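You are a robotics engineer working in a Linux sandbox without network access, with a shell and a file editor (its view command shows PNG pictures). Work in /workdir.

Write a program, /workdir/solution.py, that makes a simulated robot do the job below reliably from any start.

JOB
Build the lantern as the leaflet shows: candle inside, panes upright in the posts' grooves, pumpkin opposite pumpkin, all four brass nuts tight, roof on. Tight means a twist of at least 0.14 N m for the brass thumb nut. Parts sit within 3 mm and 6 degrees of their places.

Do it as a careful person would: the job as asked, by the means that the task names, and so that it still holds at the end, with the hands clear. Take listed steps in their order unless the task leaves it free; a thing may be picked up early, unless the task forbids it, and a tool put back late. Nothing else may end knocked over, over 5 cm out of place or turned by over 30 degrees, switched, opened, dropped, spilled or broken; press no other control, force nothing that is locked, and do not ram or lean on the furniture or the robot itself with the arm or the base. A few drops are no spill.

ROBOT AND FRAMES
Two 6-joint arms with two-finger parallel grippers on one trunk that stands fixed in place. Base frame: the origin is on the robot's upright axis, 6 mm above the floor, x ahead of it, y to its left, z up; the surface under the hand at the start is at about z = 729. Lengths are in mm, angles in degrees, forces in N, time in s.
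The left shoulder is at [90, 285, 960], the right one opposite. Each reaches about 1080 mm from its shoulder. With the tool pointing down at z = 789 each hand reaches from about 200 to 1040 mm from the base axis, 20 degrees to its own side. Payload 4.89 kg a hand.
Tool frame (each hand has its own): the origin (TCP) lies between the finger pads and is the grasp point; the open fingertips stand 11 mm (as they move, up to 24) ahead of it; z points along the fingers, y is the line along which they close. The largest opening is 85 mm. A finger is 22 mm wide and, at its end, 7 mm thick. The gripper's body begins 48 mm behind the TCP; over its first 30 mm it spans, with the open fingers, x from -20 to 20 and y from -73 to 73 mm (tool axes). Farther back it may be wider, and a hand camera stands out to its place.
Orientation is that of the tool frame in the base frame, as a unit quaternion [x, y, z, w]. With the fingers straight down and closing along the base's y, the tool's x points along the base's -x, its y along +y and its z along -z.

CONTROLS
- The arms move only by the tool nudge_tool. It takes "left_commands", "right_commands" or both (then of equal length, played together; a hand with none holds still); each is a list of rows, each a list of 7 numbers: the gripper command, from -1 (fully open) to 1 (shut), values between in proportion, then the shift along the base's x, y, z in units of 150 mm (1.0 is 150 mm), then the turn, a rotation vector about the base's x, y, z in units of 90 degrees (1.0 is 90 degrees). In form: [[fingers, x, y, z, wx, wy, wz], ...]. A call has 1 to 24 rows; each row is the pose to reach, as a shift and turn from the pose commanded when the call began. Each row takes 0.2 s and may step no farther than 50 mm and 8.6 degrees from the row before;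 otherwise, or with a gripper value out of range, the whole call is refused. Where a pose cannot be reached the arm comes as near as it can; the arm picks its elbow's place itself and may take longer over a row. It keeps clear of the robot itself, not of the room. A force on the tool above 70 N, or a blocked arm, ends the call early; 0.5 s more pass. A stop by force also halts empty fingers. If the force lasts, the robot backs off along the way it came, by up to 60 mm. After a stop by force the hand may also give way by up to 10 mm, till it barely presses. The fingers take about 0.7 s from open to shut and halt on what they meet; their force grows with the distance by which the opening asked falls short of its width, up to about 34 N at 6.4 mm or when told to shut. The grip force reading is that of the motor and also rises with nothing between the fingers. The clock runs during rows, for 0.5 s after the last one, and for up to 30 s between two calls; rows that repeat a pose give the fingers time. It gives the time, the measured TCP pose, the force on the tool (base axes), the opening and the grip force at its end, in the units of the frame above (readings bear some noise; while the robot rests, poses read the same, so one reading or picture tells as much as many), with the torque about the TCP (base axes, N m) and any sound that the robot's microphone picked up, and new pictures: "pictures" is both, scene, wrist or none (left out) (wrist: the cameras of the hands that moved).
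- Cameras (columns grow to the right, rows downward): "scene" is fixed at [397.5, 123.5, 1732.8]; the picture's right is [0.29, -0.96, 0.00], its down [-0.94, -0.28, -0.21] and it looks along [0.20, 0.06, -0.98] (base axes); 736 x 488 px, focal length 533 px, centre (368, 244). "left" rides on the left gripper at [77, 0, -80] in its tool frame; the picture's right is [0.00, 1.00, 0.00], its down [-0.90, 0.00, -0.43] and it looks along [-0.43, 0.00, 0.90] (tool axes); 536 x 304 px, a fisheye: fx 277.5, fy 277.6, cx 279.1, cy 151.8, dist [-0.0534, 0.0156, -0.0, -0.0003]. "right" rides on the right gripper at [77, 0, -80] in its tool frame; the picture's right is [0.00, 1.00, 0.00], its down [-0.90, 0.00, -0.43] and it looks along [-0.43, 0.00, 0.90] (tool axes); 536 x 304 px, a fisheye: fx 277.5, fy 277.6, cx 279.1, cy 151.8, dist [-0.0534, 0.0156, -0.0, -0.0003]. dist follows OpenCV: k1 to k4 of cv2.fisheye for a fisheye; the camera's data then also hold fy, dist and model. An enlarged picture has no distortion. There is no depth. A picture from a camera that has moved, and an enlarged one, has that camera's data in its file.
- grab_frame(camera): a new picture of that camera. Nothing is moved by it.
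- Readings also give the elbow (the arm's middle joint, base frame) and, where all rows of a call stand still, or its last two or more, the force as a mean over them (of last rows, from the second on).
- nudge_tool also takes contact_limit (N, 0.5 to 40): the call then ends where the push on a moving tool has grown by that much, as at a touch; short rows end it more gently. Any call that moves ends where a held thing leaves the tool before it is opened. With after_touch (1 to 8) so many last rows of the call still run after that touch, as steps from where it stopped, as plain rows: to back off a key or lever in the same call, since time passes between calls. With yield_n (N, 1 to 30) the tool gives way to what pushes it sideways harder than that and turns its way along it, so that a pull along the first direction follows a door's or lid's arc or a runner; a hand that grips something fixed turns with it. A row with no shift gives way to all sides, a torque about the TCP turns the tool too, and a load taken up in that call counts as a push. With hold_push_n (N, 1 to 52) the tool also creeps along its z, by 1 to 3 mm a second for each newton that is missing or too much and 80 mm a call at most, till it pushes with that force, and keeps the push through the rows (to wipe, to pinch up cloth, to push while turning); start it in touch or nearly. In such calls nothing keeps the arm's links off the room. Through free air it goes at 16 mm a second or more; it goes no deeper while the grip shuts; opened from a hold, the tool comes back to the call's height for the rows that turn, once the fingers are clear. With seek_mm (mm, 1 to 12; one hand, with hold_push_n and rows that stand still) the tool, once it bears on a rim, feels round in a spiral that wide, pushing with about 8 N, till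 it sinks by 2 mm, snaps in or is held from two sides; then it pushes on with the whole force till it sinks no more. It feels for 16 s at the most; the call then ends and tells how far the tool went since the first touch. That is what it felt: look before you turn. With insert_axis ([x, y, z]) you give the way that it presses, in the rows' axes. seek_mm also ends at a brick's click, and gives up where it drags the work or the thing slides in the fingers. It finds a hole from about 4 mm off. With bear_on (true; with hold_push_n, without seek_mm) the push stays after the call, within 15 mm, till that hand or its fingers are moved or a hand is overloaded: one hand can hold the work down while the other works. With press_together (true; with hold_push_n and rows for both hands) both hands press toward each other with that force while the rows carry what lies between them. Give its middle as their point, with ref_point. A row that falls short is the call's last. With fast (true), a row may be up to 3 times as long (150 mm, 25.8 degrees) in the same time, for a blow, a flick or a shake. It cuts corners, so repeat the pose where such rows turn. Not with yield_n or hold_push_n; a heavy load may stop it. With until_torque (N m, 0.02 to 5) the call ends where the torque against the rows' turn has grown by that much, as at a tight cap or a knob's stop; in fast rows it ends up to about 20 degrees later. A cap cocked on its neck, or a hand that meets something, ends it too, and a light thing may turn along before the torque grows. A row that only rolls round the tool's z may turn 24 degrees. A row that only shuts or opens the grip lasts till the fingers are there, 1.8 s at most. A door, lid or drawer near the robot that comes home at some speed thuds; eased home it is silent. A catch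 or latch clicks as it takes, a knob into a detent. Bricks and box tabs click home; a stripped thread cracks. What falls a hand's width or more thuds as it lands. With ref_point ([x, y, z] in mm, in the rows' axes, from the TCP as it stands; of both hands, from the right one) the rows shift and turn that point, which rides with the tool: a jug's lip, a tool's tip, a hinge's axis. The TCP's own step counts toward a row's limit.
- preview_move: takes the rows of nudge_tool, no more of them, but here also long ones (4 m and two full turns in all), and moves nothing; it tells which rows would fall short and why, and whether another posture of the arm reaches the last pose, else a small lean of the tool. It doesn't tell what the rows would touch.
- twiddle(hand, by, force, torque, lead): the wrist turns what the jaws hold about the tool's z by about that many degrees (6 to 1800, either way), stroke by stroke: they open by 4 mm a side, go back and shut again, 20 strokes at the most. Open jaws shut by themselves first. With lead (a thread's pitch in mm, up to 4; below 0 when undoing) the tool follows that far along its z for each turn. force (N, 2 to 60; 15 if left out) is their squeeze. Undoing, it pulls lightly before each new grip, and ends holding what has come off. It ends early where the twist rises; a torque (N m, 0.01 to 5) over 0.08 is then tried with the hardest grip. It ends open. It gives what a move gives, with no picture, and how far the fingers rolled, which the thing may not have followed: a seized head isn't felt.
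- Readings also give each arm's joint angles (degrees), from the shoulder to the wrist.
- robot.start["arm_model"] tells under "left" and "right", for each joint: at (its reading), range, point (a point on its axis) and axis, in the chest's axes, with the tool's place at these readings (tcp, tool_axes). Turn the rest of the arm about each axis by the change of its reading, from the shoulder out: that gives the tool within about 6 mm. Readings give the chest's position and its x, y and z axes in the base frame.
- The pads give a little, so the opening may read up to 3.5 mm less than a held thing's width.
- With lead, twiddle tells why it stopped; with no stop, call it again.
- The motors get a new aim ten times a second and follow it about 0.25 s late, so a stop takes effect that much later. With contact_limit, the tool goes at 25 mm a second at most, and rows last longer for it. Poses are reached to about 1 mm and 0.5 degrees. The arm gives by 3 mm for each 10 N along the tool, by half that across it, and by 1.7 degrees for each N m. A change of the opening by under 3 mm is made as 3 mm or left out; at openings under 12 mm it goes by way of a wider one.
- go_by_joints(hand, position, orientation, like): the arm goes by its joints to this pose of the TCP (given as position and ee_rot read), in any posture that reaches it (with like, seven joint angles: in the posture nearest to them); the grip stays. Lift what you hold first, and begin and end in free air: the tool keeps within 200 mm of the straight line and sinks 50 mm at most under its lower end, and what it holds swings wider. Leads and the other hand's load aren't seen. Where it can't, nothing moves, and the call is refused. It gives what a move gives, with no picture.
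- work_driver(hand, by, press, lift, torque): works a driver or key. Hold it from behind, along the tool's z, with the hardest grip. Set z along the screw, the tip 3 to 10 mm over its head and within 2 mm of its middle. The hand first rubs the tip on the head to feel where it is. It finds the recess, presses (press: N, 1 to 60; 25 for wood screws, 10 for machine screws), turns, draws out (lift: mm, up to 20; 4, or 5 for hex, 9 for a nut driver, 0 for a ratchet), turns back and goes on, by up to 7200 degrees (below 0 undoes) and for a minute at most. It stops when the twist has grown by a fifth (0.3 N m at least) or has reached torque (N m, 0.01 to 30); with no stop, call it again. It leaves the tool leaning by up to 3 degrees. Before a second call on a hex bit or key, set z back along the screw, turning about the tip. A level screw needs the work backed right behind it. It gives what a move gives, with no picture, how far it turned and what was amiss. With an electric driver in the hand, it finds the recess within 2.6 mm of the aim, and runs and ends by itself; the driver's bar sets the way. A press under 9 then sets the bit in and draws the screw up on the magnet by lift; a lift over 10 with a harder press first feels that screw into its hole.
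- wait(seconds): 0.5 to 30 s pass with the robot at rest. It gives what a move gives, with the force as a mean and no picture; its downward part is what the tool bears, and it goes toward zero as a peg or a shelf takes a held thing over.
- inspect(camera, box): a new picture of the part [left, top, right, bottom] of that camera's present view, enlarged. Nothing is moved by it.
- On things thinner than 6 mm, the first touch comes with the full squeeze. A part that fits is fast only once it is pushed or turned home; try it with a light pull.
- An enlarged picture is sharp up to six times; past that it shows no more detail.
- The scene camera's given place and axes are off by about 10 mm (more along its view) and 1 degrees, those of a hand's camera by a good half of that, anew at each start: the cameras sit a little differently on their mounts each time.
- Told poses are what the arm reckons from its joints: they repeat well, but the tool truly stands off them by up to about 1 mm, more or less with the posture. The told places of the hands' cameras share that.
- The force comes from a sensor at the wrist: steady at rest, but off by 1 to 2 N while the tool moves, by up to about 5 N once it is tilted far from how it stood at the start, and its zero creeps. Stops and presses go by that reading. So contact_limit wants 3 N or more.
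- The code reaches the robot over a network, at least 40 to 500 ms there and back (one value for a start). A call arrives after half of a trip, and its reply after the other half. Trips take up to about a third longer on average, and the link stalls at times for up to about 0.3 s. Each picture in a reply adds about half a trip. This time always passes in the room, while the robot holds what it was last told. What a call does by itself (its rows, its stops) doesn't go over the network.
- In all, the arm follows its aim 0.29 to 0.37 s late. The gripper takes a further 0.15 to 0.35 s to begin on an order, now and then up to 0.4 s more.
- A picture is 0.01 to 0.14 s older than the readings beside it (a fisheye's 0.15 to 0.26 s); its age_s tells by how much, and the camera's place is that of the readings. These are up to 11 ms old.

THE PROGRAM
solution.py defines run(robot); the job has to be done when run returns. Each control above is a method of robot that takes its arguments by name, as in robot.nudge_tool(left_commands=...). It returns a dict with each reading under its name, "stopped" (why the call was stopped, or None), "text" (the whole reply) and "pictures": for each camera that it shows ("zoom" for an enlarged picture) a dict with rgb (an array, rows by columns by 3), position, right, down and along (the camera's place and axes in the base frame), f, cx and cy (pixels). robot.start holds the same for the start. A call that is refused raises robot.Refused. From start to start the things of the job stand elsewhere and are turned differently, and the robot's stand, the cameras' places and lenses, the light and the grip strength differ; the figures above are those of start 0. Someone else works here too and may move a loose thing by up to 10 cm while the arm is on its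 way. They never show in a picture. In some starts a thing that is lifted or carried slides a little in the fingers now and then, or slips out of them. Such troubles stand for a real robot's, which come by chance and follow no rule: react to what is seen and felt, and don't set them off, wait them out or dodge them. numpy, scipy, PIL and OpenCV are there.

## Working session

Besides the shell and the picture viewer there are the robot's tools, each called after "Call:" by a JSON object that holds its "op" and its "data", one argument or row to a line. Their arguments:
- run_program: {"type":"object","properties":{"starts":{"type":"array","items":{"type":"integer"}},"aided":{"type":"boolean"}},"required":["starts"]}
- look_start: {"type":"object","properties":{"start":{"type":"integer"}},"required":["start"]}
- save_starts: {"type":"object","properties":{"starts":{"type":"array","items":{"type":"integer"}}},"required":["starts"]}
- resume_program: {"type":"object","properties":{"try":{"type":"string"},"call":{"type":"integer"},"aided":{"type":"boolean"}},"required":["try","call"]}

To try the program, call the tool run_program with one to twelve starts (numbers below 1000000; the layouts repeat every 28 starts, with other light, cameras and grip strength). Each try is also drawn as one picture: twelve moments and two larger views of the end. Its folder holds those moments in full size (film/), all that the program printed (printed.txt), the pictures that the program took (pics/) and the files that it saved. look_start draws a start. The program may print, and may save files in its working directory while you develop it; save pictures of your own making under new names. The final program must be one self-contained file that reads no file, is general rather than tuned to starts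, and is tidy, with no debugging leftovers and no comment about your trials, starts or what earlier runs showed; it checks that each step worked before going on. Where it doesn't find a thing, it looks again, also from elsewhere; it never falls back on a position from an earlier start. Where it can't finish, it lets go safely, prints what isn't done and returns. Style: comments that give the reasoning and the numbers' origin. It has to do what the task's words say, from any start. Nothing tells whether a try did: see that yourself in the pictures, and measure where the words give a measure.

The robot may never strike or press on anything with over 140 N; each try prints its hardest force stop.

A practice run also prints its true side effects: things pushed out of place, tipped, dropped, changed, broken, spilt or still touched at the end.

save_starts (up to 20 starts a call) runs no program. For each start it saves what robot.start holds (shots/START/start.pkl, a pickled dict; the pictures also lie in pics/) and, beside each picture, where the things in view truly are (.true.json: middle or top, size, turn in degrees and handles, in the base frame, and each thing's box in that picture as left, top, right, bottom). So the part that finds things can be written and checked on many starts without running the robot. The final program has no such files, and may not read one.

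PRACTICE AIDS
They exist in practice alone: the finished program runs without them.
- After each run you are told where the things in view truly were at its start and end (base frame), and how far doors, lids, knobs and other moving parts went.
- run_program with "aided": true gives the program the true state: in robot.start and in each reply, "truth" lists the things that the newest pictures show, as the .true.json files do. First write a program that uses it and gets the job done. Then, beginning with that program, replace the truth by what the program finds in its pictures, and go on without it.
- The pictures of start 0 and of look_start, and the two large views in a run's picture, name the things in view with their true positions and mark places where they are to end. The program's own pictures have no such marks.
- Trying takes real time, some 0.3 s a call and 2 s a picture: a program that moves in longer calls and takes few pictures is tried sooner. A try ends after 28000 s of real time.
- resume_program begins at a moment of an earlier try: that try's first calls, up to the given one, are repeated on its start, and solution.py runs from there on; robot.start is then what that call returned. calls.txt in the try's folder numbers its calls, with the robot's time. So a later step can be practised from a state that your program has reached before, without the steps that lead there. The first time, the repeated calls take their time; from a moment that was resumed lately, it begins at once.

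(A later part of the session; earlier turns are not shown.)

```bash
cd /workdir && sed -n 1,300p src/40_job.py
```

```text
# ---------------------------------------------------------------- the job

# Heights over the table.
SWEEP = 285.0   # the TCP for wide pictures; the leaflet leans back out of its way
LOOK = 220.0    # the TCP for a first close picture
CRUISE = 180.0  # the TCP of an empty hand: its tips clear the finished lantern
CARRY = 155.0   # the foot of a carried part: 20 over the nuts
SWEEP_ROWS = (430.0, 590.0, 750.0)  # each picture shows some 300 mm of the table's depth

TOUCH = 4.0   # N; the force reads up to 2 N off while the arm moves
SEATED = 2.0  # seats are felt within 1 mm of their height; the lowest edge is 3 mm over one


class Hunch:
    """Odds on how far beside its measured place an opening truly is, as the tries tell them."""

    PLAY = 0.55
    OFFSETS = np.moveaxis(np.mgrid[-30:31, -30:31], 0, -1) / 10

    def __init__(self, middle, doubt):
        self.odds = (1 + (norm(self.OFFSETS - middle, axis=2) / doubt) ** 2 / 3) ** -3

    def caught_at(self, offset):
        self.odds *= 1 - 0.9 * np.exp(-(norm(self.OFFSETS - offset, axis=2) / self.PLAY) ** 4)

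    def best_try(self):
        chances = ndimage.gaussian_filter(self.odds, 4.0)  # the play and the arm's scatter together
        return self.OFFSETS.reshape(-1, 2)[chances.argmax()]


class Job:
    def __init__(self, robot):
        self.robot = robot
        self.left, self.right = Hand(robot, "left"), Hand(robot, "right")
        self.hand = self.right
        self.table = 735.0   # the stated height, till the camera has measured it
        self.chart = None    # the last sweep
        self.loose = []      # what it suggests is on the table, likeliest first
        self.lantern = None  # the base with all that is built on it
        self.built = []      # (shape, seat)
        self.open_seats = {shape: list(seats) for shape, seats in STEPS.items()}

    # -- getting about

    def over(self, place, height):
        return raised(place, self.table + height - place[2, 3])

    def travel(self, place, rest=1):
        """Up, across and down."""
        hand = self.hand
        height = max(CRUISE, hand.aim[2, 3] - self.table, place[2, 3] - self.table)
        hand.go(self.over(hand.aim, height), self.over(place, height), place, step=30 if hand.load else ROW_MM, rest=rest)

    def park(self):
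        """Out to the hand's own side, where the other arm can pass."""
        aside = 30 if self.hand is self.left else -180
        self.travel(self.over(tool_pose(self.hand.shoulder + [300, aside, 0], 0), SWEEP + 80), rest=0)

    def use(self, hand):
        if hand is not self.hand:
            self.park()
            self.hand = hand

    def hand_for(self, point):
        for hand in (self.left, self.right):
            if hand.reaches(self.over(tool_pose(point, 0), LOOK)):
                return hand
        return None

    def around(self, thing):
        return [other for other in (*self.loose, self.lantern)
                if other is not thing and other and norm(other.middle - thing.middle) < 250]

    def blockers(self, thing):
        """What may hide a part of it; a false hint in its very place must not."""
        return [other for other in self.around(thing)
                if other.distance(thing.middle) > 0 and thing.distance(other.middle) > 0]

    # -- finding things

    def sweep(self, attempt=0):
        """Wide pictures from a grid between the places where the hands started; later attempts shift it."""
        hand, views = self.hand, []
        columns = np.linspace(self.left.home[1, 3], self.right.home[1, 3] - 60, 4 + attempt % 2)
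        for x in np.array(SWEEP_ROWS) - (0, 80, 40)[attempt % 3]:
            for y in columns:
                self.travel(hand.nearest_station(tool_pose((x, y, self.table + SWEEP), 0)), rest=2)
                views.append(hand.wide_view())
            columns = columns[::-1]
        self.chart = TableMap(views, self.table)

    def hints(self, shape):
        """Places where the last sweep shows the shape's colours, likeliest first."""
        found = []
        for rest, sections in RESTS[shape]:
            for score, place in self.chart.candidates(shape, rest, sections):
                thing = Thing(shape, place)
                if self.lantern and shape is not BASE:
                    offset = apply(inv(self.lantern.place), thing.middle)[:2]
                    if abs(offset).max() < 62:
                        continue
                    score -= max(0, norm(offset) - 400) / 1000  # another kit lies on the next table
                if self.hand_for(thing.middle):
                    found.append((score, thing))
        return [thing for _, thing in sorted(found, key=lambda entry: -entry[0])]

    def take_stock(self):
        self.loose = self.hints(RACK)[:2]
        for shape, seats in self.open_seats.items():
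            self.loose += self.hints(shape)[:len(seats) - (self.hand.load is shape)]

    def look_at(self, thing):
        """Goes to see it closely, but no farther out than the sweep went: a hint may be the leaflet's print."""
        x, y, _ = thing.middle
        z = self.table + (SWEEP if self.hand.load else LOOK)
        self.travel(self.hand.nearest_station(tool_pose((min(x - 40, SWEEP_ROWS[-1]), y, z), 0)))

    def find_lantern(self):
        shape = self.lantern.shape if self.lantern else BASE
        doubt = ON_TABLE if self.hand.calibrated else (8, 8, 15, 1, 1, 5)
        for attempt in range(3):
            self.sweep(attempt)
            for hint in self.hints(BASE)[:4]:
                if self.hand_for(hint.middle) is not self.hand:
                    continue
                thing = Thing(shape, hint.place)
                self.look_at(thing)
                view = self.hand.close_view(thing.corners, 30)
                heights = (0,) if self.hand.calibrated else (-14, 0, 14)
                quality, thing.place = best(recognise(view, Thing(shape, raised(hint.place, height)), 28,
                                                      all_turns(shape), doubt, view.held) for height in heights)
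                self.note("lantern?", quality, untwist(thing.place))
                if quality > 0.55:
                    self.lantern = thing
                    return
        raise Setback("the lantern's base is not to be seen")

    def calibrate(self, thing):
        """Finds how the camera sits on the hand, from pictures of one thing taken from all round.

        Turning the hand tells the camera's sideways place, leaning it the camera's height, and
        changing the distance and stepping aside tell its direction.
        """
        hand, views, places = self.hand, [], []
        stations = [(280, 0, 0, 0), (250, -70, 0, 0), (300, -130, 0, 0), (330, -60, 25, 0), (300, 0, 0, 120),
                    (420, 0, 0, 0), (300, 0, -15, 0), (330, 0, 30, 0), (300, 0, 0, -120), (330, 60, 25, 0),
                    (300, 130, 0, 0), (250, 70, 0, 0), (220, 0, 0, 0)]
        for distance, yaw, lean, aside in stations:
            tool = turn(z=yaw) @ turn(y=-lean) @ FINGERS_DOWN
            tool[:3, 3] = thing.place[:3, 3] + BASE.middle - apply(tool @ hand.mount, [-aside, 0, distance])
            # Small parts may lie beside the leaflet, where the camera must not swing outward.
            if not hand.reaches(tool) or (abs(yaw) > 90 and thing is not self.lantern):
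                continue
            hand.go(tool, rest=2)
            view = hand.close_view(thing.corners, 20)
            quality, place = recognise(view, thing, 20, [0], (8, 8, 15, 1, 1, 0.5))
            if quality > 0.5:
                views.append(view)
                places.append(place)
                thing.place = place
        if len(views) < 6:
            raise Setback(f"the {thing.shape.name} was lost from sight while the camera was calibrated")
        hand.mount_error, thing.place = solve_mount(views, places, thing.shape)
        hand.calibrated = True
        self.note("calibrated", len(views), untwist(hand.mount_error), untwist(thing.place))

    def prepare(self):
        self.use(self.left)
        self.find_lantern()
        self.calibrate(self.lantern)
        self.table = self.lantern.place[2, 3]
        self.chart = TableMap(self.chart.views, self.table)
        self.take_stock()

    def confirm(self, thing):
        """Looks closely whether a hint is that part, and measures it."""
        self.use(self.hand_for(thing.middle) or self.hand)
        span, doubt = (14, ON_TABLE) if self.hand.calibrated else (26, (8, 8, 15, 1, 1, 5))
        self.look_at(thing)
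        view, blockers = self.hand.close_view(thing.corners, span + 6), self.blockers(thing)
        quality, place = recognise(view, thing, span, all_turns(thing.shape), doubt, blockers)
        share = colour_share(view, Thing(thing.shape, place), blockers)
        self.note(thing.shape.name + "?", quality, share, untwist(place))
        if quality < 0.55 or share < 0.35:
            return False
        thing.place = match_grooves(view, place) if thing.shape is POST else place
        if not self.hand.calibrated:
            self.calibrate(thing)
        return True

    def find(self, shape):
        def elbow_room(thing):  # one close neighbour leaves a way to grip it, two may not
            return min(70, sorted([norm(other.middle - thing.middle) for other in self.around(thing)] + [70, 70])[1])

        for attempt in range(4):
            known = sorted((thing for thing in self.loose if thing.shape is shape), key=elbow_room, reverse=True)
            if attempt == 0:
                hints = known[:1]  # if that one is gone, others may have moved too
            else:
                hints = known + self.hints(shape)[len(known):len(known) + 2 * attempt]
            for thing in hints:
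                confirmed = self.confirm(thing)
                self.loose = [thing] * confirmed + [other for other in self.loose if other is not thing]
                if confirmed:
                    return thing
            if attempt < 3:
                self.use(self.left)
                self.sweep(attempt)
                self.take_stock()
        raise Setback(f"no {shape.name} is to be seen")

    def measure_lantern(self, *newcomers):
        """It stands loose on the table, and gives way to every part that goes in."""
        view = self.hand.close_view(self.lantern.corners)
        blockers, doubt = [*self.blockers(self.lantern), *view.held, *newcomers], (4, 4, 0.02, 0.005, 0.005, 3)
        for span, turns in ((4, [0]), (20, np.arange(-21, 22, 1.5))):
            quality, place = recognise(view, self.lantern, span, turns, doubt, blockers)
            self.note("  lantern", quality, untwist(inv(self.lantern.place) @ place)[[0, 1, 5]])
            if quality > 0.42:
                self.lantern.place = place
                return view
        return None

    # -- handling parts

    def awkwardness(self, place, opening, obstacles):
        """What speaks against a pose of the hand: little room, or a camera that is turned away
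        from the robot, all the more at the back of the table, where the leaflet stands."""
        if not (self.hand.reaches(place) and self.hand.reaches(self.over(place, LOOK + 20), spare=5)):
            return np.inf
        turned = (self.hand.coordinates(place)[3] / 90) ** 2 * (1 + max(0, place[0, 3] - 700) / 25)
        return turned + max(0, 12 - clearance(place, opening, obstacles)) ** 2 / 8

    def best_way(self, thing, grasp, targets):
        """The awkwardness and the number of the target to which that grasp brings the thing best."""
        obstacles = [other for other in (*self.loose, self.lantern) if other is not thing]
        return min((self.awkwardness(target @ grasp, HANDLING[thing.shape].opening, obstacles), number)
                   for number, target in enumerate(targets))

    def choose_grasp(self, thing, targets):
        """The least awkward grasp that brings the thing to one of the targets, if there is any."""
        handling = HANDLING[thing.shape]
        picks = sorted(((self.awkwardness(thing.place @ grasp, handling.opening, self.blockers(thing)), grasp)
                        for grasp in handling.grasps), key=lambda option: option[0])
        cost, grasp = min(((cost + self.best_way(thing, grasp, targets)[0], grasp) for cost, grasp in picks[:4]),
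                          key=lambda option: option[0])
        self.note("  cost", cost)
        return grasp if np.isfinite(cost) else None

    def pick(self, thing, grasp):
        hand, shape = self.hand, thing.shape
        handling = HANDLING[shape]
        hand.opening = handling.opening
        self.travel(self.over(thing.place @ grasp, thing.corners[:, 2].max() - self.table + 35))
        # Someone may have moved it meanwhile; from here it is also measured best.
        quality, place = recognise(hand.close_view(thing.corners), thing, 2, [0], ON_TABLE, self.blockers(thing))
        change, thing.place = untwist(inv(thing.place) @ place), place
        self.note("  again", quality, change)
        if quality < 0.5 or (shape.period and norm(change[3:]) > 10):
            raise Setback(f"the {shape.name} is not as it was seen")
        if not shape.period:
            thing.place = place @ turn(z=-change[5])
        if hand.play(hand.path(hand.aim, raised(thing.place @ grasp, 3), step=10), contact_limit=TOUCH):
            raise Setback(f"the fingers touched something on their way to the {shape.name}")
        hand.settle(thing.place @ grasp, np.zeros(3), tolerance=0.6)
        grip = inv(hand.tool) @ thing.place
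        hand.set_fingers(0)
        self.note("  gripped", hand.width, untwist(grip @ grasp))
        if abs(hand.width - handling.width) > 2.5:
            raise Setback(f"the jaws read {hand.width} mm, which is not the {shape.name}")
        # The pads centre it and square it up between them.
        hand.grip = twist(untwist(grip @ grasp) * [1, 0, 1, 0, 1, 0]) @ inv(grasp)
        hand.load, hand.source = shape, thing.place
        self.loose.remove(thing)
        hand.go(raised(hand.aim, 25), step=8)
        hand.go(raised(hand.aim, self.table + CARRY - 25 - thing.corners[:, 2].min()), step=25)

    def holds(self):
        return self.hand.load and self.hand.width > HANDLING[self.hand.load].width - 3

    def view_load(self):
        hand = self.hand
        if not self.holds():
            raise Setback(f"the {hand.load.name} has slipped out")
        return hand.close_view(apply(hand.tool @ hand.grip, hand.load.corners), 14)

    def measure_load(self):
        """Checks that the part is still held, and measures how.

        One picture tells depth only to about 2 mm, so the simplest account that fits is taken.
        """
        view = self.view_load()
        quality, place = fit_load(view, [(across, 0) for across in range(-2, 3)], AS_GRIPPED)
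        quality, place = best([(quality + 0.05, place), fit_slide(view)])
        free, knocked = recognise(view, Thing(view.load, place), 10, np.arange(-15, 16, 1.5), KNOCKED, frame=pad_axes(view))
        self.note("  load", untwist(inv(view.tool) @ place @ inv(view.grip)), quality, free, untwist(inv(place) @ knocked), self.hand.width)
        if free > quality and (quality < 0.5 or norm(untwist(inv(place) @ knocked)[3:]) > 1.5):
            quality, place = free, knocked
        if quality < 0.45:
            raise Setback(f"the {view.load.name} has turned in the fingers")
```

```bash
cd /workdir && sed -n 300,600p src/40_job.py
```

```text
            raise Setback(f"the {view.load.name} has turned in the fingers")
        self.hand.grip = inv(view.tool) @ place

    def measure_slide(self):
        """A part that seems to stop short may only have slid down in the fingers."""
        view = self.view_load()
        (part,) = view.held
        quality, place = fit_slide(view, [self.lantern])
        slide = (part.place - place)[2, 3]
        self.note("  slide", quality, slide)
        if quality > 0.5 and abs(slide) > 0.9:  # any less is the scatter of a fit
            self.hand.grip = view.grip = inv(view.tool) @ raised(part.place, -slide)
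        return view

    def follow_socket(self, view, target):
        """Where the socket under the held post is now: the post drags the base along by its rod."""
        seat = inv(self.lantern.place) @ target
        quality, place = recognise(view, Thing(BASE, self.lantern.place), 3, [0], (2, 2, 0.02, 0.005, 0.005, 0.5),
                                   view.held + self.parts())
        self.note("  socket", quality, (place @ seat - target)[:2, 3])
        if quality > 0.5:
            self.lantern.place = place
        return self.lantern.place @ seat

    def carry(self, target):
        self.travel(self.over(target, CARRY) @ inv(self.hand.grip))

    def lower(self, target, catches, doubt=0.5, tries=8):
        """Feels the held part straight down onto the target; tells whether it got there.

        Where it catches on an edge, it is lifted and tried a little to the side, since sliding it
        would drag the lantern along.
        """
        hand, offset = self.hand, np.zeros(2)

        def tool_at(height):
            return pose(*offset, height) @ target @ inv(hand.grip)

        def miss():
            return (hand.tool @ hand.grip - target)[:3, 3]

        hunch, lowest = Hunch(offset, doubt), max(catches, default=3)
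        start = lowest + 4
        while tries:
            hand.settle(tool_at(start), hand.grip[:3, 3])
            heights = [start]
            while heights[-1] > -4:  # a stop takes 0.3 s, so it goes at 5 mm/s near every edge
                gap = min(heights[-1] - edge for edge in (*catches, 0) if heights[-1] - edge > -4)
                heights.append(heights[-1] - np.clip(gap - 4, 1, 25))
            hand.play([tool_at(height) for height in heights[1:]], contact_limit=TOUCH)
            view = self.measure_slide() if miss()[2] > SEATED or not self.holds() else None
            height = miss()[2]
            self.note("  lowered", offset, miss()[:2], height, untwist(inv(target) @ hand.tool @ hand.grip)[3:])
            if height <= SEATED:
                return height > -3.3  # else it has met nothing
            on_rim = hand.load is POST and height < 6 < max(catches, default=0)
            if on_rim:
                target = self.follow_socket(view, target)
            if height < lowest - 5:  # it has passed an edge, so this offset was about right
                hunch = Hunch((0, 0), 0.3) if on_rim else Hunch(miss()[:2], 0.6)
                lowest, tries = height, max(tries, 10)
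            hunch.caught_at(miss()[:2])
            offset, start, tries = hunch.best_try(), height + 2.5, tries - 1
            hand.go(raised(hand.aim, 4))
        return False

    def let_go(self):
        hand = self.hand
        hand.set_fingers(min(WIDE_OPEN, hand.width + 11) if hand.opening == 0 else hand.opening)
        hand.load = None
        hand.go(self.over(hand.aim, max(CRUISE + 20, hand.aim[2, 3] - self.table)), step=20)
        hand.opening = WIDE_OPEN

    def free_spot(self, thing):
        """A bare place near the thing that both this hand and the left one reach."""
        radius = norm(thing.shape.corners[:, :2], axis=1).max()
        others = [other for other in (*self.loose, self.lantern) if other is not thing]
        taken = np.vstack([other.skin[::5, :2] for other in others])
        spots = []
        for spot, room in self.chart.bare_spots():
            above = self.over(tool_pose((*spot, 0), 0), LOOK)
            if (room > radius and taken[:, 0].min() < spot[0] < self.lantern.middle[0] + 30
                    and norm(spot - self.lantern.middle[:2]) < 350
                    and self.left.reaches(above, spare=60) and self.hand.reaches(above, spare=60)):
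                room = min(room, norm(taken - spot, axis=1).min(), radius + 70)
                spots.append((room - 0.05 * norm(spot - thing.middle[:2]), *spot))
        if not spots:
            raise Setback(f"there is no room to set the {thing.shape.name} down")
        return max(spots)[1:]

    def bring_near(self, thing):
        """The right hand sets a part down within the left one's reach."""
        spot = self.free_spot(thing)
        targets = [pose(*spot, self.table, yaw_of(thing.place) + change) for change in (0, -30, 30)]
        grasp = self.choose_grasp(thing, targets)
        if grasp is None:
            raise Setback(f"the {thing.shape.name} is out of reach")
        self.pick(thing, grasp)
        self.set_down(targets[self.best_way(thing, grasp, targets)[1]])

    def set_down(self, target):
        shape = self.hand.load
        self.carry(target)
        self.measure_load()
        self.lower(target, [RACK_TOP - RACK_FLOOR] * (shape in PANES))
        self.loose.insert(0, Thing(shape, target))
        self.let_go()

    # -- building

    def parts(self):
        return [Thing(shape, self.lantern.place @ seat) for shape, seat in self.built]

    def opening_for(self, shape, seat, view):
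        """Where a part has to go in: panes follow their two posts, nuts their rod, the roof the frame."""
        target, parts, shifts = self.lantern.place @ seat, self.parts(), []
        guide = POST if shape in PANES else FRAME if shape is ROOF else None
        guides = [part for part in parts if part.shape is guide and norm((part.middle - target[:3, 3])[:2]) < 50]
        for part in [Thing(TIP, target)] if shape is NUT else guides:
            if shape is NUT:
                quality, place = fit(view, part, (1, 1, 0.02, 0.02, 0.02, 0.02), view.held)
            else:
                blockers = [other for other in parts if other is not part] + [Thing(BASE, self.lantern.place)]
                quality, place = fit(view, part, (0.5, 0.5, 0.05, 0.4, 0.4, 1.5), blockers + view.held)
            shifts.append(apply(place - part.place, 2 * part.shape.middle)[:2].clip(-1.3, 1.3) * (quality > 0.5))
        self.note("  guides", *shifts)
        return pose(*np.mean(shifts, axis=0)) @ target if shifts else target

    def ways_in(self, shape):
        """Every open seat for that part, in each of the turns that it may have: (number, seat)."""
        return [(number, way) for number, seat in enumerate(self.open_seats[shape]) for way in equivalents(shape, seat)]

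    def insert(self):
        """Brings the held part to a seat and lets go of it. Gives the seat's number and place."""
        hand, shape = self.hand, self.hand.load
        ways, catches = self.ways_in(shape), np.array(HANDLING[shape].catches)
        stop = THREAD_START * (shape is NUT)
        for doubt, tries in ((0.5, 6), (0.7, 8), (1.0, 12)):
            cost, choice = self.best_way(Thing(shape, pose()), inv(hand.grip), [self.lantern.place @ way for _, way in ways])
            if not np.isfinite(cost):
                break
            number, seat = ways[choice]
            self.carry(self.lantern.place @ seat)
            self.measure_load()
            view = self.measure_lantern()
            if not view:
                self.find_lantern()
                self.take_stock()
            elif self.lower(raised(self.opening_for(shape, seat, view), stop), catches - stop, doubt, tries):
                if shape is NUT and self.holds() and self.screw_down() < TIGHT:
                    print("a nut is not tight")
                self.let_go()
                return number, seat
            else:
                hand.go(self.over(hand.aim @ hand.grip, CARRY) @ inv(hand.grip), step=10)
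        raise Setback(f"the {shape.name} does not go in")

    def screw_down(self):
        """Runs the held nut down its rod and tightens it. Gives the twist that it got.

        The lantern would turn along before the nut is tight, so the hand presses it onto the
        table meanwhile: the arm's give makes 3 N of each mm.
        """
        hand = self.hand
        nut = (hand.tool @ hand.grip)[:3, 3]
        # A first turn about the nut's own axis catches the thread, however it sits in the fingers.
        hand.go(*[pose(*nut, -angle) @ pose(*-nut) @ hand.aim for angle in (20, 40, 60)])
        hand.load = None
        gap, heading = THREAD_START - PITCH / 6, hand.heading(nut)
        lowest = self.table + FRAME_TOP + HANDLING[NUT].grasps[0][2, 3] + 1
        slack, twists, felt = [], [0.0, 0.0], []

        def tool_at(roll, press=0.0):
            return tool_pose((*nut[:2], lowest + max(gap, 0) - press), heading + roll)

        def rolled():
            return hand.coordinates(hand.aim)[3] - heading

        def roll_to(end, opening, press=0.0, step=ROLL_DEGREES, **options):
            hand.opening, start = opening, tool_at(rolled(), press)
            return hand.play([hand.aim, hand.aim, start, *hand.path(start, tool_at(end, press), step_degrees=step)], **options)

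        def wind_back(limit):
            """Goes back by whole flats of the nut, as near to that roll as they allow."""
            roll_to(limit - (limit - rolled()) % NUT.period, HANDLING[NUT].opening)
            slack.append(hand.torque[2])

        for _ in range(12):  # 7 strokes would do
            wind_back(166)
            start = rolled()
            # Noise alone reaches 0.05 N m. A stop comes 0.3 s late, so the last strokes are slow.
            stopped = roll_to(-150, 0, 1.5, ROLL_DEGREES if gap > 1 else ROW_DEGREES, until_torque=0.1)
            gap -= PITCH * (start - rolled()) / 360
            self.note("  stroke", gap, bool(stopped), hand.torque[2], hand.force, hand.width)
            if abs(hand.width - HANDLING[NUT].width) > 2.5:
                raise Setback("the nut has come off its rod")
            # The stop has undone it a little. It is tightened in steps of about 0.06 N m; if the
            # pads slide over the corners twice before that is done, a quick swing takes it farther.
            for swing in (0, 0, 68, 68) if stopped else ():
                wind_back(20)
                for step in (swing, 7, 7, 7, 7, 7, 7):
                    roll_to(rolled() - step, 0, 3.5)
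                    twists = sorted([*twists, hand.torque[2] - np.mean(slack[-6:])])
                    felt.append(hand.torque[2] - np.mean(slack[-6:]))
                    if twists[-2] > 1.35 * TIGHT:  # the highest reading may be noise
                        self.note("  twist", np.array(felt), hand.force, hand.width)
                        return twists[-2]
                self.note("  twist", np.array(felt), hand.force, hand.width); felt = []
                if twists[-1] < 0.7 * TIGHT:  # not on the frame yet
                    break
            if twists[-2] > 0.8 * TIGHT:
                break
        return twists[-2]

    def check(self, shape, seat):
        """Looks whether the part sits where it should."""
        for aside in (0, 80, -80):
            self.look_at(Thing(BASE, pose(y=aside) @ self.lantern.place))
            part = Thing(shape, self.lantern.place @ seat)
            if not self.measure_lantern(part):
                self.find_lantern()
            part.place = self.lantern.place @ seat
            view = self.hand.close_view(part.corners)
            turns = all_turns(shape) if shape is NUT else [0]
            quality, place = recognise(view, part, 2, turns, (0.7, 0.7, 0.3, 0.5, 0.5, 3), [self.lantern])
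            share = colour_share(view, Thing(shape, place), [self.lantern])
            off = inv(part.place) @ place
            self.note("  sits", quality, share, untwist(off), self.hand.reading["clock"])
            if quality > max(0.45, 0.8 - share) and norm(apply(off, shape.middle) - shape.middle) < 3 and tilt_of(off) < 6:
                return
        raise Setback(f"the {shape.name} is not on its seat")

    def add_part(self, shape):
        thing, grasp = self.find(shape), None
        if self.hand is self.left:
            grasp = self.choose_grasp(thing, [self.lantern.place @ way for _, way in self.ways_in(shape)])
        if grasp is None:
            self.bring_near(thing)
            return
        self.pick(thing, grasp)
        number, seat = self.insert()
        self.check(shape, seat)
        del self.open_seats[shape][number]
        self.built.append((shape, seat))
        self.lantern.shape = Shape("lantern", period=360)
        for part in ((BASE, pose()), *self.built):
            self.lantern.shape.include(*part)

    def recover(self):
        """Empties the hand after a setback; a part that is still held goes back where it came from."""
        if self.holds():
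            self.set_down(self.hand.source)
        else:
            self.let_go()

    def build(self):
        if not self.left.calibrated:
            self.prepare()
        for shape, seats in self.open_seats.items():
            setbacks = 0
            while seats:
                self.checkpoint()
                try:
                    self.add_part(shape)
                except Setback as setback:
                    print(f"{shape.name}: {setback}")
                    setbacks += 1
                    self.recover()
                    if setbacks > 1:
                        raise
        self.park()
```

```bash
cd /workdir && for f in dev/build.sh dev/rec.py dev/hooks.py tmp/full.py tmp/stats.py tmp/drops.py dev/util.py dev/digest.py dev/show.py dev/calls.py tmp/lq.py tmp/leaf2.py dev/sub.py; do echo "=== $f"; cat $f; done
```

```text
=== dev/build.sh
#!/bin/bash
# usage: build.sh [extra files]  -> solution.py ; lib.py is the plain library
cd /workdir; cat src/*.py > dev/lib.py; cat src/*.py "$@" > solution.py; python3 -m py_compile solution.py
=== dev/rec.py

import pickle as _pickle, sys as _sys
class Rec:
    """dev only: records each call and reply"""
    def __init__(s,robot,keep_rgb=False):
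        s._r=robot; s.start=robot.start; s.Refused=robot.Refused; s._f=open('log.pkl','wb'); s.n=0; s.keep=keep_rgb; s.tag=None
        s._dump('start',{},robot.start)
    def _dump(s,name,kw,r):
        import cv2
        r=dict(r); pics={}
        for c,p in (r.get('pictures') or {}).items():
            p=dict(p); p['rgb']=cv2.imencode('.png',p['rgb'])[1]; pics[c]=p
        r['pictures']=pics
        _pickle.dump((s.n,name,kw,r,s.tag),s._f); s._f.flush()
    def __getattr__(s,name):
        fn=getattr(s._r,name)
        def call(**kw):
            r=fn(**kw); s.n+=1; s.last=r; s._dump(name,kw,r); return r
        return call
=== dev/hooks.py

np.set_printoptions(precision=2,suppress=True,linewidth=200,formatter={'float':lambda x:f'{x:.2f}'})
SHAPES={s.name:s for s in (BASE,POST,PUMPKIN,LEAF,CANDLE,FRAME,ROOF,NUT,RACK)}
import builtins as _b
_notes=open('notes.txt','w'); _short=[]
def _note(self,*a):
    _b.print(self.robot.n,*[f'{x:.2f}' if isinstance(x,(float,np.floating)) else x for x in a],file=_notes,flush=True)
Job.note=_note
def print(*a):
    _b.print('!!',*a,file=_notes,flush=True); _b.print(*[str(x)[:150] for x in a])
def _checkpoint(job):
    st=dict(table=job.table,loose=[(t.shape.name,t.place) for t in job.loose],lantern=job.lantern.place,built=[(s.name,p) for s,p in job.built],
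        seats={s.name:v for s,v in job.open_seats.items()},hand=job.hand.side,
        hands={h.side:{k:v for k,v in h.__dict__.items() if k not in('robot','load')} for h in(job.left,job.right)},
        views=[(dict(v.picture,rgb=cv2.imencode('.png',v.picture['rgb'])[1]),v.hand.side) for v in job.chart.views] if getattr(job,'_saved',None) is not job.chart else job._savedn)
    if isinstance(st['views'],list): job._saved,job._savedn=job.chart,job.robot.n
    for h in st['hands'].values(): h.pop('lens'); h['reading']={k:v for k,v in h['reading'].items() if k!='pictures'}
    with open('states.pkl','ab') as f: _pickle.dump((job.robot.n,st),f)
    job.note('checkpoint')
Job.checkpoint=_checkpoint
def resumed_job(robot,run,call):
    """a Job as it was at that checkpoint of an earlier try"""
    robot.start=_pickle.load(open(f'/workdir/runs/{run}/log.pkl','rb'))[3]
    for p in robot.start['pictures'].values(): p['rgb']=cv2.imdecode(p['rgb'],1)
    job=Job(Rec(robot)); S={}
    with open(f'/workdir/runs/{run}/states.pkl','rb') as f:
        while f.peek(1): n,s=_pickle.load(f); S[n]=s
    st=S[call]; job.table=st['table']; job.loose=[Thing(SHAPES[n],p) for n,p in st['loose']]; job.built=[(SHAPES[n],p) for n,p in st['built']]
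    job.lantern=Thing(Shape('lantern'),st['lantern'])
    for part in ((BASE,pose()),*job.built): job.lantern.shape.include(*part)
    job.open_seats={SHAPES[n]:v for n,v in st['seats'].items()}; job.hand=getattr(job,st['hand'])
    for side,d in st['hands'].items(): getattr(job,side).__dict__.update(d)
    V=st['views'] if isinstance(st['views'],list) else S[st['views']]['views']
    V=[View(dict(p,rgb=cv2.imdecode(p['rgb'],1)),getattr(job,side)) for p,side in V]
    for v in V: v.opening=85
    job.chart=TableMap(V,job.table)
    return job
_recognise=recognise
def recognise(view,thing,*a,**k):
    q,p=_recognise(view,thing,*a,**k)
    with open('fits.pkl','ab') as f: _pickle.dump((view.hand.robot.n,thing.shape.name,thing.place,p,q,view.hand.mount_error),f)
    return q,p
=== tmp/full.py
def run(robot):
    try: Job(Rec(robot)).build()
    except Setback as e: print('GAVE UP',e)
=== tmp/stats.py
_screw,_check=Job.screw_down,Job.check
def screw_down(job):
    if len(job.open_seats[NUT])==4: return _screw(job)
    hand=job.hand; nut=(hand.tool@hand.grip)[:3,3]
    hand.go(*[pose(*nut,-angle)@pose(*-nut)@hand.aim for angle in (20,40,60)]); return 1
def check(job,shape,seat):
    return _check(job,shape,raised(seat,4.6) if shape is NUT and len(job.open_seats[NUT])<4 else seat)
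Job.screw_down,Job.check=screw_down,check
_recover=Job.recover
def recover(job):
    _recover(job); job.nrec=getattr(job,'nrec',0)+1
Job.recover=recover
_find=Job.find
def find(job,shape):
    """dataset: close views of parts that have fallen over"""
    T=[t for t in job.robot.grab_frame(camera='scene')['truth'] if t['tilt']>10] if getattr(job,'nrec',0) else []
    if T:
        job.use(job.left); job.sweep(); job.robot.tag='odd'
        for t in T:
            print('ODD',t['name'],t['centre'],t['tilt']); c=np.array(t['centre'])
            for dx,dy in((-40,0),(-20,110),(70,0),(-20,-110)):
                job.travel(job.hand.nearest_station(tool_pose((min(c[0]+dx,750),c[1]+dy,job.table+LOOK),0))); job.hand.close_view(c+at_height(rectangle(130),0))
        raise SystemExit
    return _find(job,shape)
Job.find=find
def run(robot):
    job=Job(Rec(robot))
    try: job.build()
    except SystemExit: pass
    except Setback as e:
        print('GAVE UP',e); job.robot.grab_frame(camera='scene')
=== tmp/drops.py
NAMES={'grooved post':POST,'pumpkin pane':PUMPKIN,'leaf pane':LEAF,'battery candle':CANDLE,'lantern frame':FRAME,'lantern roof':ROOF,'brass thumb nut':NUT}
def run(robot):
    job=Job(Rec(robot)); job.prepare(); job.checkpoint(); hand=job.left
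    rng=np.random.default_rng(int(abs(job.lantern.place[1,3])*10))
    for shape in (CANDLE,POST,PUMPKIN,FRAME,NUT,NUT,ROOF):
        c=[t for t in job.loose if t.shape is shape and t.middle[0]<745 and job.hand_for(t.middle) is hand]
        if not c: continue
        t=c[rng.integers(len(c))]
        try:
            if not job.confirm(t): continue
            g=job.choose_grasp(t,[t.place])
            job.pick(t,g)
            mode=rng.random()
            if mode<.3:
                rows=hand.path(hand.aim,pose(*(job.lantern.place-hand.aim)[:2,3])@hand.aim,step=30)[:3]
                hand.opening=HANDLING[shape].opening+10; hand.play(rows)
            else:
                hand.go(raised(hand.aim,-rng.uniform(0,50))); hand.set_fingers(HANDLING[shape].opening+10)
            job.note('dropped',shape.name,mode)
        except Setback as e: print(e)
        job.let_go()
    job.checkpoint(); job.robot.tag='sweep'; job.sweep(); job.park(); T=job.robot.grab_frame(camera='scene')['truth']; job.robot.tag='odd'
    for t in T:
        if t['tilt']>3:
            c=np.array(t['centre']); job.note('ODD',t['name'],c-[0,0,job.table],t['tilt'])
            for dx,dy in((-40,0),(-20,110),(70,0),(-20,-110)):
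                job.travel(hand.nearest_station(tool_pose((min(c[0]+dx,750),c[1]+dy,job.table+LOOK),0))); hand.close_view(c+at_height(rectangle(110 if 'nut' not in t['name'] else 50),0))
    job.robot.tag=None; job.park(); job.checkpoint()
=== dev/util.py
import sys,json,pickle,glob; sys.path.insert(0,'/workdir/dev')
from load import load
from montage import montage
import lib
from lib import *
np.set_printoptions(precision=2,suppress=True,linewidth=190)
NAMES={'lantern base':BASE,'grooved post':POST,'pumpkin pane':PUMPKIN,'leaf pane':LEAF,'battery candle':CANDLE,'lantern frame':FRAME,'lantern roof':ROOF,'brass thumb nut':NUT}
def thing(t):
    s=NAMES[t['name']]; return Thing(s,pose(*t['centre'][:2],t['foot_top_z'][0],t['yaw']+22.5*(s is NUT)))
def truth(s):
    seen={}
    for c in ['scene','left','right']:
        for t in json.load(open(f'/workdir/shots/{s%28}/pics/000_{c}.true.json'))['things']: seen[(t['name'],tuple(t['centre']))]=t
    T=[thing(t) for t in seen.values()]
    P=[t for t in T if t.shape in PANES]
    T.append(Thing(RACK,pose(*(np.mean([p.place[:3,3] for p in P],0)-[0,0,6]),yaw_of(P[0].place))))
    return T
class Fake:
    def __init__(s,start): s.start=start
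def logviews(run,start,tags=None):
    L=load(run,True,start); r=Fake(L[0][3]); H={h:Hand(r,h) for h in('left','right')}; out=[]
    for n,name,kw,rep,tag in L[1:]:
        if 'left_position' in rep:
            for h in H.values(): h.reading=rep
        if name in('inspect','grab_frame') and kw['camera']!='scene':
            v=H[kw['camera']].view(list(rep['pictures'].values())[0]); v.n=n; v.tag=tag
            if tags is None or tag in tags: out.append(v)
    return out
def startviews(s):
    st=pickle.load(open(f'/workdir/shots/{s}/start.pkl','rb'))
    return [View(st['pictures'][h],Hand(Fake(st),h)) for h in('left','right')]
def draw(v,things,im=None,col=(255,0,0),blockers=()):
    im=v.picture['rgb'][...,::-1].copy() if im is None else im
    eye=v.camera[:3,3]
    for t in things:
        P=apply(t.place,t.shape.edges(apply(inv(t.place),eye))[0]); ok=~t.hides(P,eye)&~v.gripper.hides(P,eye)
        for b in blockers: ok&=~b.hides(P,eye)
        for u in v.pixels(P[ok]):
            if abs(u).max()<2000: cv2.circle(im,tuple(int(round(a*16)) for a in u),13,col,-1,cv2.LINE_AA,4)
    return im
=== dev/digest.py
"""digest.py run [start]: one line per part"""
import sys,glob,re
for fn in sorted(glob.glob(f'/workdir/runs/{int(sys.argv[1]):03d}_start{sys.argv[2] if len(sys.argv)>2 else "*"}/notes.txt')):
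    print('==',fn.split('/')[-2]); line=''
    for l in open(fn):
        w=l.replace('[',' ').replace(']',' ').split()
        if l.startswith('!!'): line+=' !!'+l[2:].strip()[:70]; continue
        if len(w)<2: continue
        k=w[1]
        if k=='checkpoint': print(line); line=w[0]
        elif '?' in l: a,b=l.split('?'); b=b.split(); line+=f' {a.split(None,1)[1].split()[0]}?{b[0][1:]}'+(f'/{b[1][1:]}' if '[' not in b[1] else '')
        elif k=='again': line+=f' ag{w[2][1:]}' if float(w[2])<.75 or max(abs(float(x)) for x in w[3:5])>1 else ''
        elif k=='load': f=[float(x) for x in w[2:]]; line+=f' TURN(q{f[6]}|q{f[10]} {f[11]} {f[12]} {f[13]})' if abs(f[13])>1.3 and f[10]>f[6]+.03 else f' SLID(q{f[6]} {f[7]} {f[8]})' if abs(f[8])>1.4 else f' L{f[6]}' if f[6]<.6 else ' L'
        elif k=='slide': line+=f' s({w[2][1:]} {w[3]})' if float(w[3])>1 or float(w[2])<.5 else ''
        elif k=='stroke': line+=f' gap{w[2]}' if w[3]=='True' else ''
        elif k=='lantern': line+=f' lan{w[2][1:]}({w[3]} {w[4]} {w[5]})' if float(w[2])<.52 or max(abs(float(x)) for x in w[3:6])>2.5 else ''
        elif k=='lowered': line+=f' v{float(w[6]):.0f}'
        elif k=='sits': f=[float(x) for x in w[2:]]; line+=f' sits{w[2][1:]}/{w[3]}'+(f'({f[2]} {f[3]} {f[4]})' if max(map(abs,f[2:5]))>2 else '')
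        elif k=='seated': line+=f' gap{w[2]}'
        elif k=='twist': line+=' tw'+l[l.index('['):l.index(']')+1].replace('0.','.')
        elif k=='calibrated': line+=' '+l.split(None,1)[1].strip()
        elif k not in('cost','gripped','guides'): line+=' <'+l.split(None,1)[1].strip()[:60]+'>'
    print(line)
=== dev/show.py
"""show.py run start scale cols calls... : pictures with the logged fits"""
import sys,os; sys.path.insert(0,'/workdir/dev')
from util import *
SH={s.name:s for s in (BASE,POST,PUMPKIN,LEAF,CANDLE,FRAME,ROOF,NUT,RACK)}; SH['lantern']=BASE
def fits(run,start):
    fn=glob.glob(f'/workdir/runs/{int(run):03d}_start{start}/fits.pkl'); out=[]
    if fn:
        with open(fn[0],'rb') as f:
            while f.peek(1): out.append(pickle.load(f))
    return out
if __name__=='__main__':
    run,start,scale,cols=sys.argv[1:5]; V={v.n:v for v in logviews(run,start)}; F={f[0]:f for f in fits(run,start)}; ims=[]
    for a in sys.argv[5:]:
        n=abs(int(a)); v=V[n]; im=v.picture['rgb'][...,::-1].copy()
        if n in F and int(a)>0:
            _,name,before,place,q,err=F[n]; v.hand.mount_error=err; im=draw(v,[Thing(SH[name],place)])
        cv2.putText(im,str(n),(5,25),0,.8,(0,0,255),2); ims.append(im)
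    cv2.imwrite('/workdir/tmp/m1.png',montage(ims,int(cols),float(scale)))
=== dev/calls.py
"""calls.py run start from to"""
import sys; sys.path.insert(0,'/workdir/dev')
from util import *
L=load(sys.argv[1],False,sys.argv[2])
for n,name,kw,r,_ in L[int(sys.argv[3]):int(sys.argv[4])+1]:
    if 'left_position' not in r: print(n,name); continue
    h='right' if 'right_commands' in kw else 'left'
    e=(Rotation.from_quat(r[h+'_ee_rot'])*Rotation.from_rotvec([0,180,0],degrees=True).inv()).as_euler('zyx',degrees=True)
    print(n,len(kw.get(h+'_commands',[])),'c'*('contact_limit' in kw)+'t'*('until_torque' in kw),*r[h+'_position'],'|',*e.round(1),'|F',*r[h+'_ft_force'],'|T',*r[h+'_ft_torque'],'|w',r[h+'_width'],r[h+'_grasp_force'],(r['stopped'] or '')[11:62].replace('(left hand)',''),*(r[h+'_joint angles'] if len(sys.argv)>5 else []))
=== tmp/lq.py
import sys; sys.path.insert(0,'/workdir/dev')
from util import *
from show import fits,SH
def states(run,start):
    S={}
    with open(f'/workdir/runs/{run:03d}_start{start}/states.pkl','rb') as f:
        while f.peek(1): n,s=pickle.load(f); S[n]=s
    return S
if __name__=='__main__':
  ims=[]
  for start,n in ((17,673),(10,683),(6,954)):
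    S=states(20,start); st=S[max(k for k in S if k<n)]; sh=Shape('lantern')
    for p in((BASE,pose()),*[(SH[a],b) for a,b in st['built']]): sh.include(*p)
    v={v.n:v for v in logviews(20,start)}[n]; F=fits(20,start); f=[f for f in F if f[0]==n][0]; g=[f for f in F if f[0]==n-1][0]; v.hand.mount_error=f[5]
    t=Thing(sh,f[3]); P,T=v.visible_edges(t,[Thing(SH[g[1]],g[3])]); px,nm=v.outline(t.place,P,T); o,tr=v.nearest_edges(px,nm,3); met=(tr>.1)*np.exp(-(o/1.5)**2)
    im=v.picture['rgb'][...,::-1].copy()
    for u,m in zip(px,met): cv2.circle(im,tuple(int(a) for a in u.round()),1,(0,255,0) if m>.5 else (0,0,255),-1)
    ims.append(im)
  cv2.imwrite('tmp/m1.png',montage(ims,3,1))
=== tmp/leaf2.py
import sys; sys.path.insert(0,'/workdir/tmp')
from lq import *
import time
ims=[]
for run,start in [(20,s) for s in (5,6,7,8,9,10,11,12,14,15,16,17)]+[(16,s) for s in (1,2,3,4)]+[(15,0),(15,13)]:
    V=[v for v in logviews(run,start) if 'dist' in v.picture][:12]; S=states(run,start); st=S[min(S)]
    V[0].hand.mount_error=st['hands']['left']['mount_error']; M=TableMap(V,st['table']); t=time.time()
    q,p=M.locate(LEAFLET,np.arange(-14,14.1,1)); print(start,f'{q:.2f}',untwist(p)[[0,1,5]],f'{time.time()-t:.1f}s',end=' | ')
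    T=truth(start); lf=Thing(LEAFLET,p); d=sorted((lf.distance(t.skin).min(),t.shape.name) for t in T); print([(round(float(a)),b) for a,b in d[:2]], 'max x',max(apply(inv(p),t.middle)[0] for t in T).round())
    im=np.dstack([M.agreement([v.picture['rgb'][...,k].astype(np.float32) for v in V],0) for k in(2,1,0)]).clip(0,255).astype(np.uint8).copy()
    c=((apply(p,at_height(rectangle(WALL,420,(WALL/2,0)),0))[:,:2]-M.corner)/4)[:,::-1]
    cv2.polylines(im,[c.round().astype(np.int32)],True,(0,0,255)); ims.append(im[::-1,::-1][20:220].copy())
w=min(i.shape[1] for i in ims)
cv2.imwrite('tmp/m1.png',montage([i[:,:w] for i in ims],6,1))
=== dev/sub.py
def sub(f,a,b,n=1):
    import glob
    f=glob.glob(f'/workdir/src/*{f}*')[0] if '/' not in f else f
    s=open(f).read(); assert a in s,(f,a); open(f,'w').write(s.replace(a,b,n))
def between(f,a,b,new):
    import glob
    f=glob.glob(f'/workdir/src/*{f}*')[0] if '/' not in f else f
    s=open(f).read(); i=s.index(a); j=s.index(b,i+1) if b else len(s); open(f,'w').write(s[:i]+new+s[j:])
```

```bash
cd /workdir && for s in 18 19 20 21 22 23 24 25; do echo "== $s"; grep -E "ODD|!!" runs/022_start$s/notes.txt; tail -3 runs/022_start$s/printed.txt | cut -c1-300; done
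```

```text
== 18
155 ODD grooved post [668.00 640.00 10.71] 90
  File "solution.py", line 924, in go
    raise Setback(f"the {self.side} hand did not arrive: {stopped}")
<run_path>.Setback: the left hand did not arrive: stopped in row 5 (left hand): the arm was blocked (forearm on something outside); the commanded pose is now the measured one
== 19
143 ODD grooved post [517.00 383.00 9.92] 90
151 ODD pumpkin pane [672.00 369.00 55.92] 14
== 20
159 ODD grooved post [720.00 609.00 10.87] 90
  File "solution.py", line 924, in go
    raise Setback(f"the {self.side} hand did not arrive: {stopped}")
<run_path>.Setback: the left hand did not arrive: stopped in row 6 (left hand): the arm was blocked (forearm on something outside); the commanded pose is now the measured one
== 21
173 ODD grooved post [422.00 478.00 10.88] 90
181 ODD pumpkin pane [601.00 237.00 2.88] 90
== 22
155 ODD grooved post [633.00 487.00 10.34] 90
== 23
168 ODD grooved post [549.00 544.00 12.25] 90
176 ODD pumpkin pane [724.00 521.00 4.25] 90
184 ODD battery candle [739.00 83.00 21.25] 90
== 24
== 25
!! the nut is not as it was seen
161 ODD grooved post [507.00 426.00 10.65] 90
169 ODD pumpkin pane [599.00 364.00 65.65] 41
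177 ODD battery candle [516.00 -174.00 19.65] 90
185 ODD brass thumb nut [598.00 -90.00 10.65] 85
the nut is not as it was seen
```

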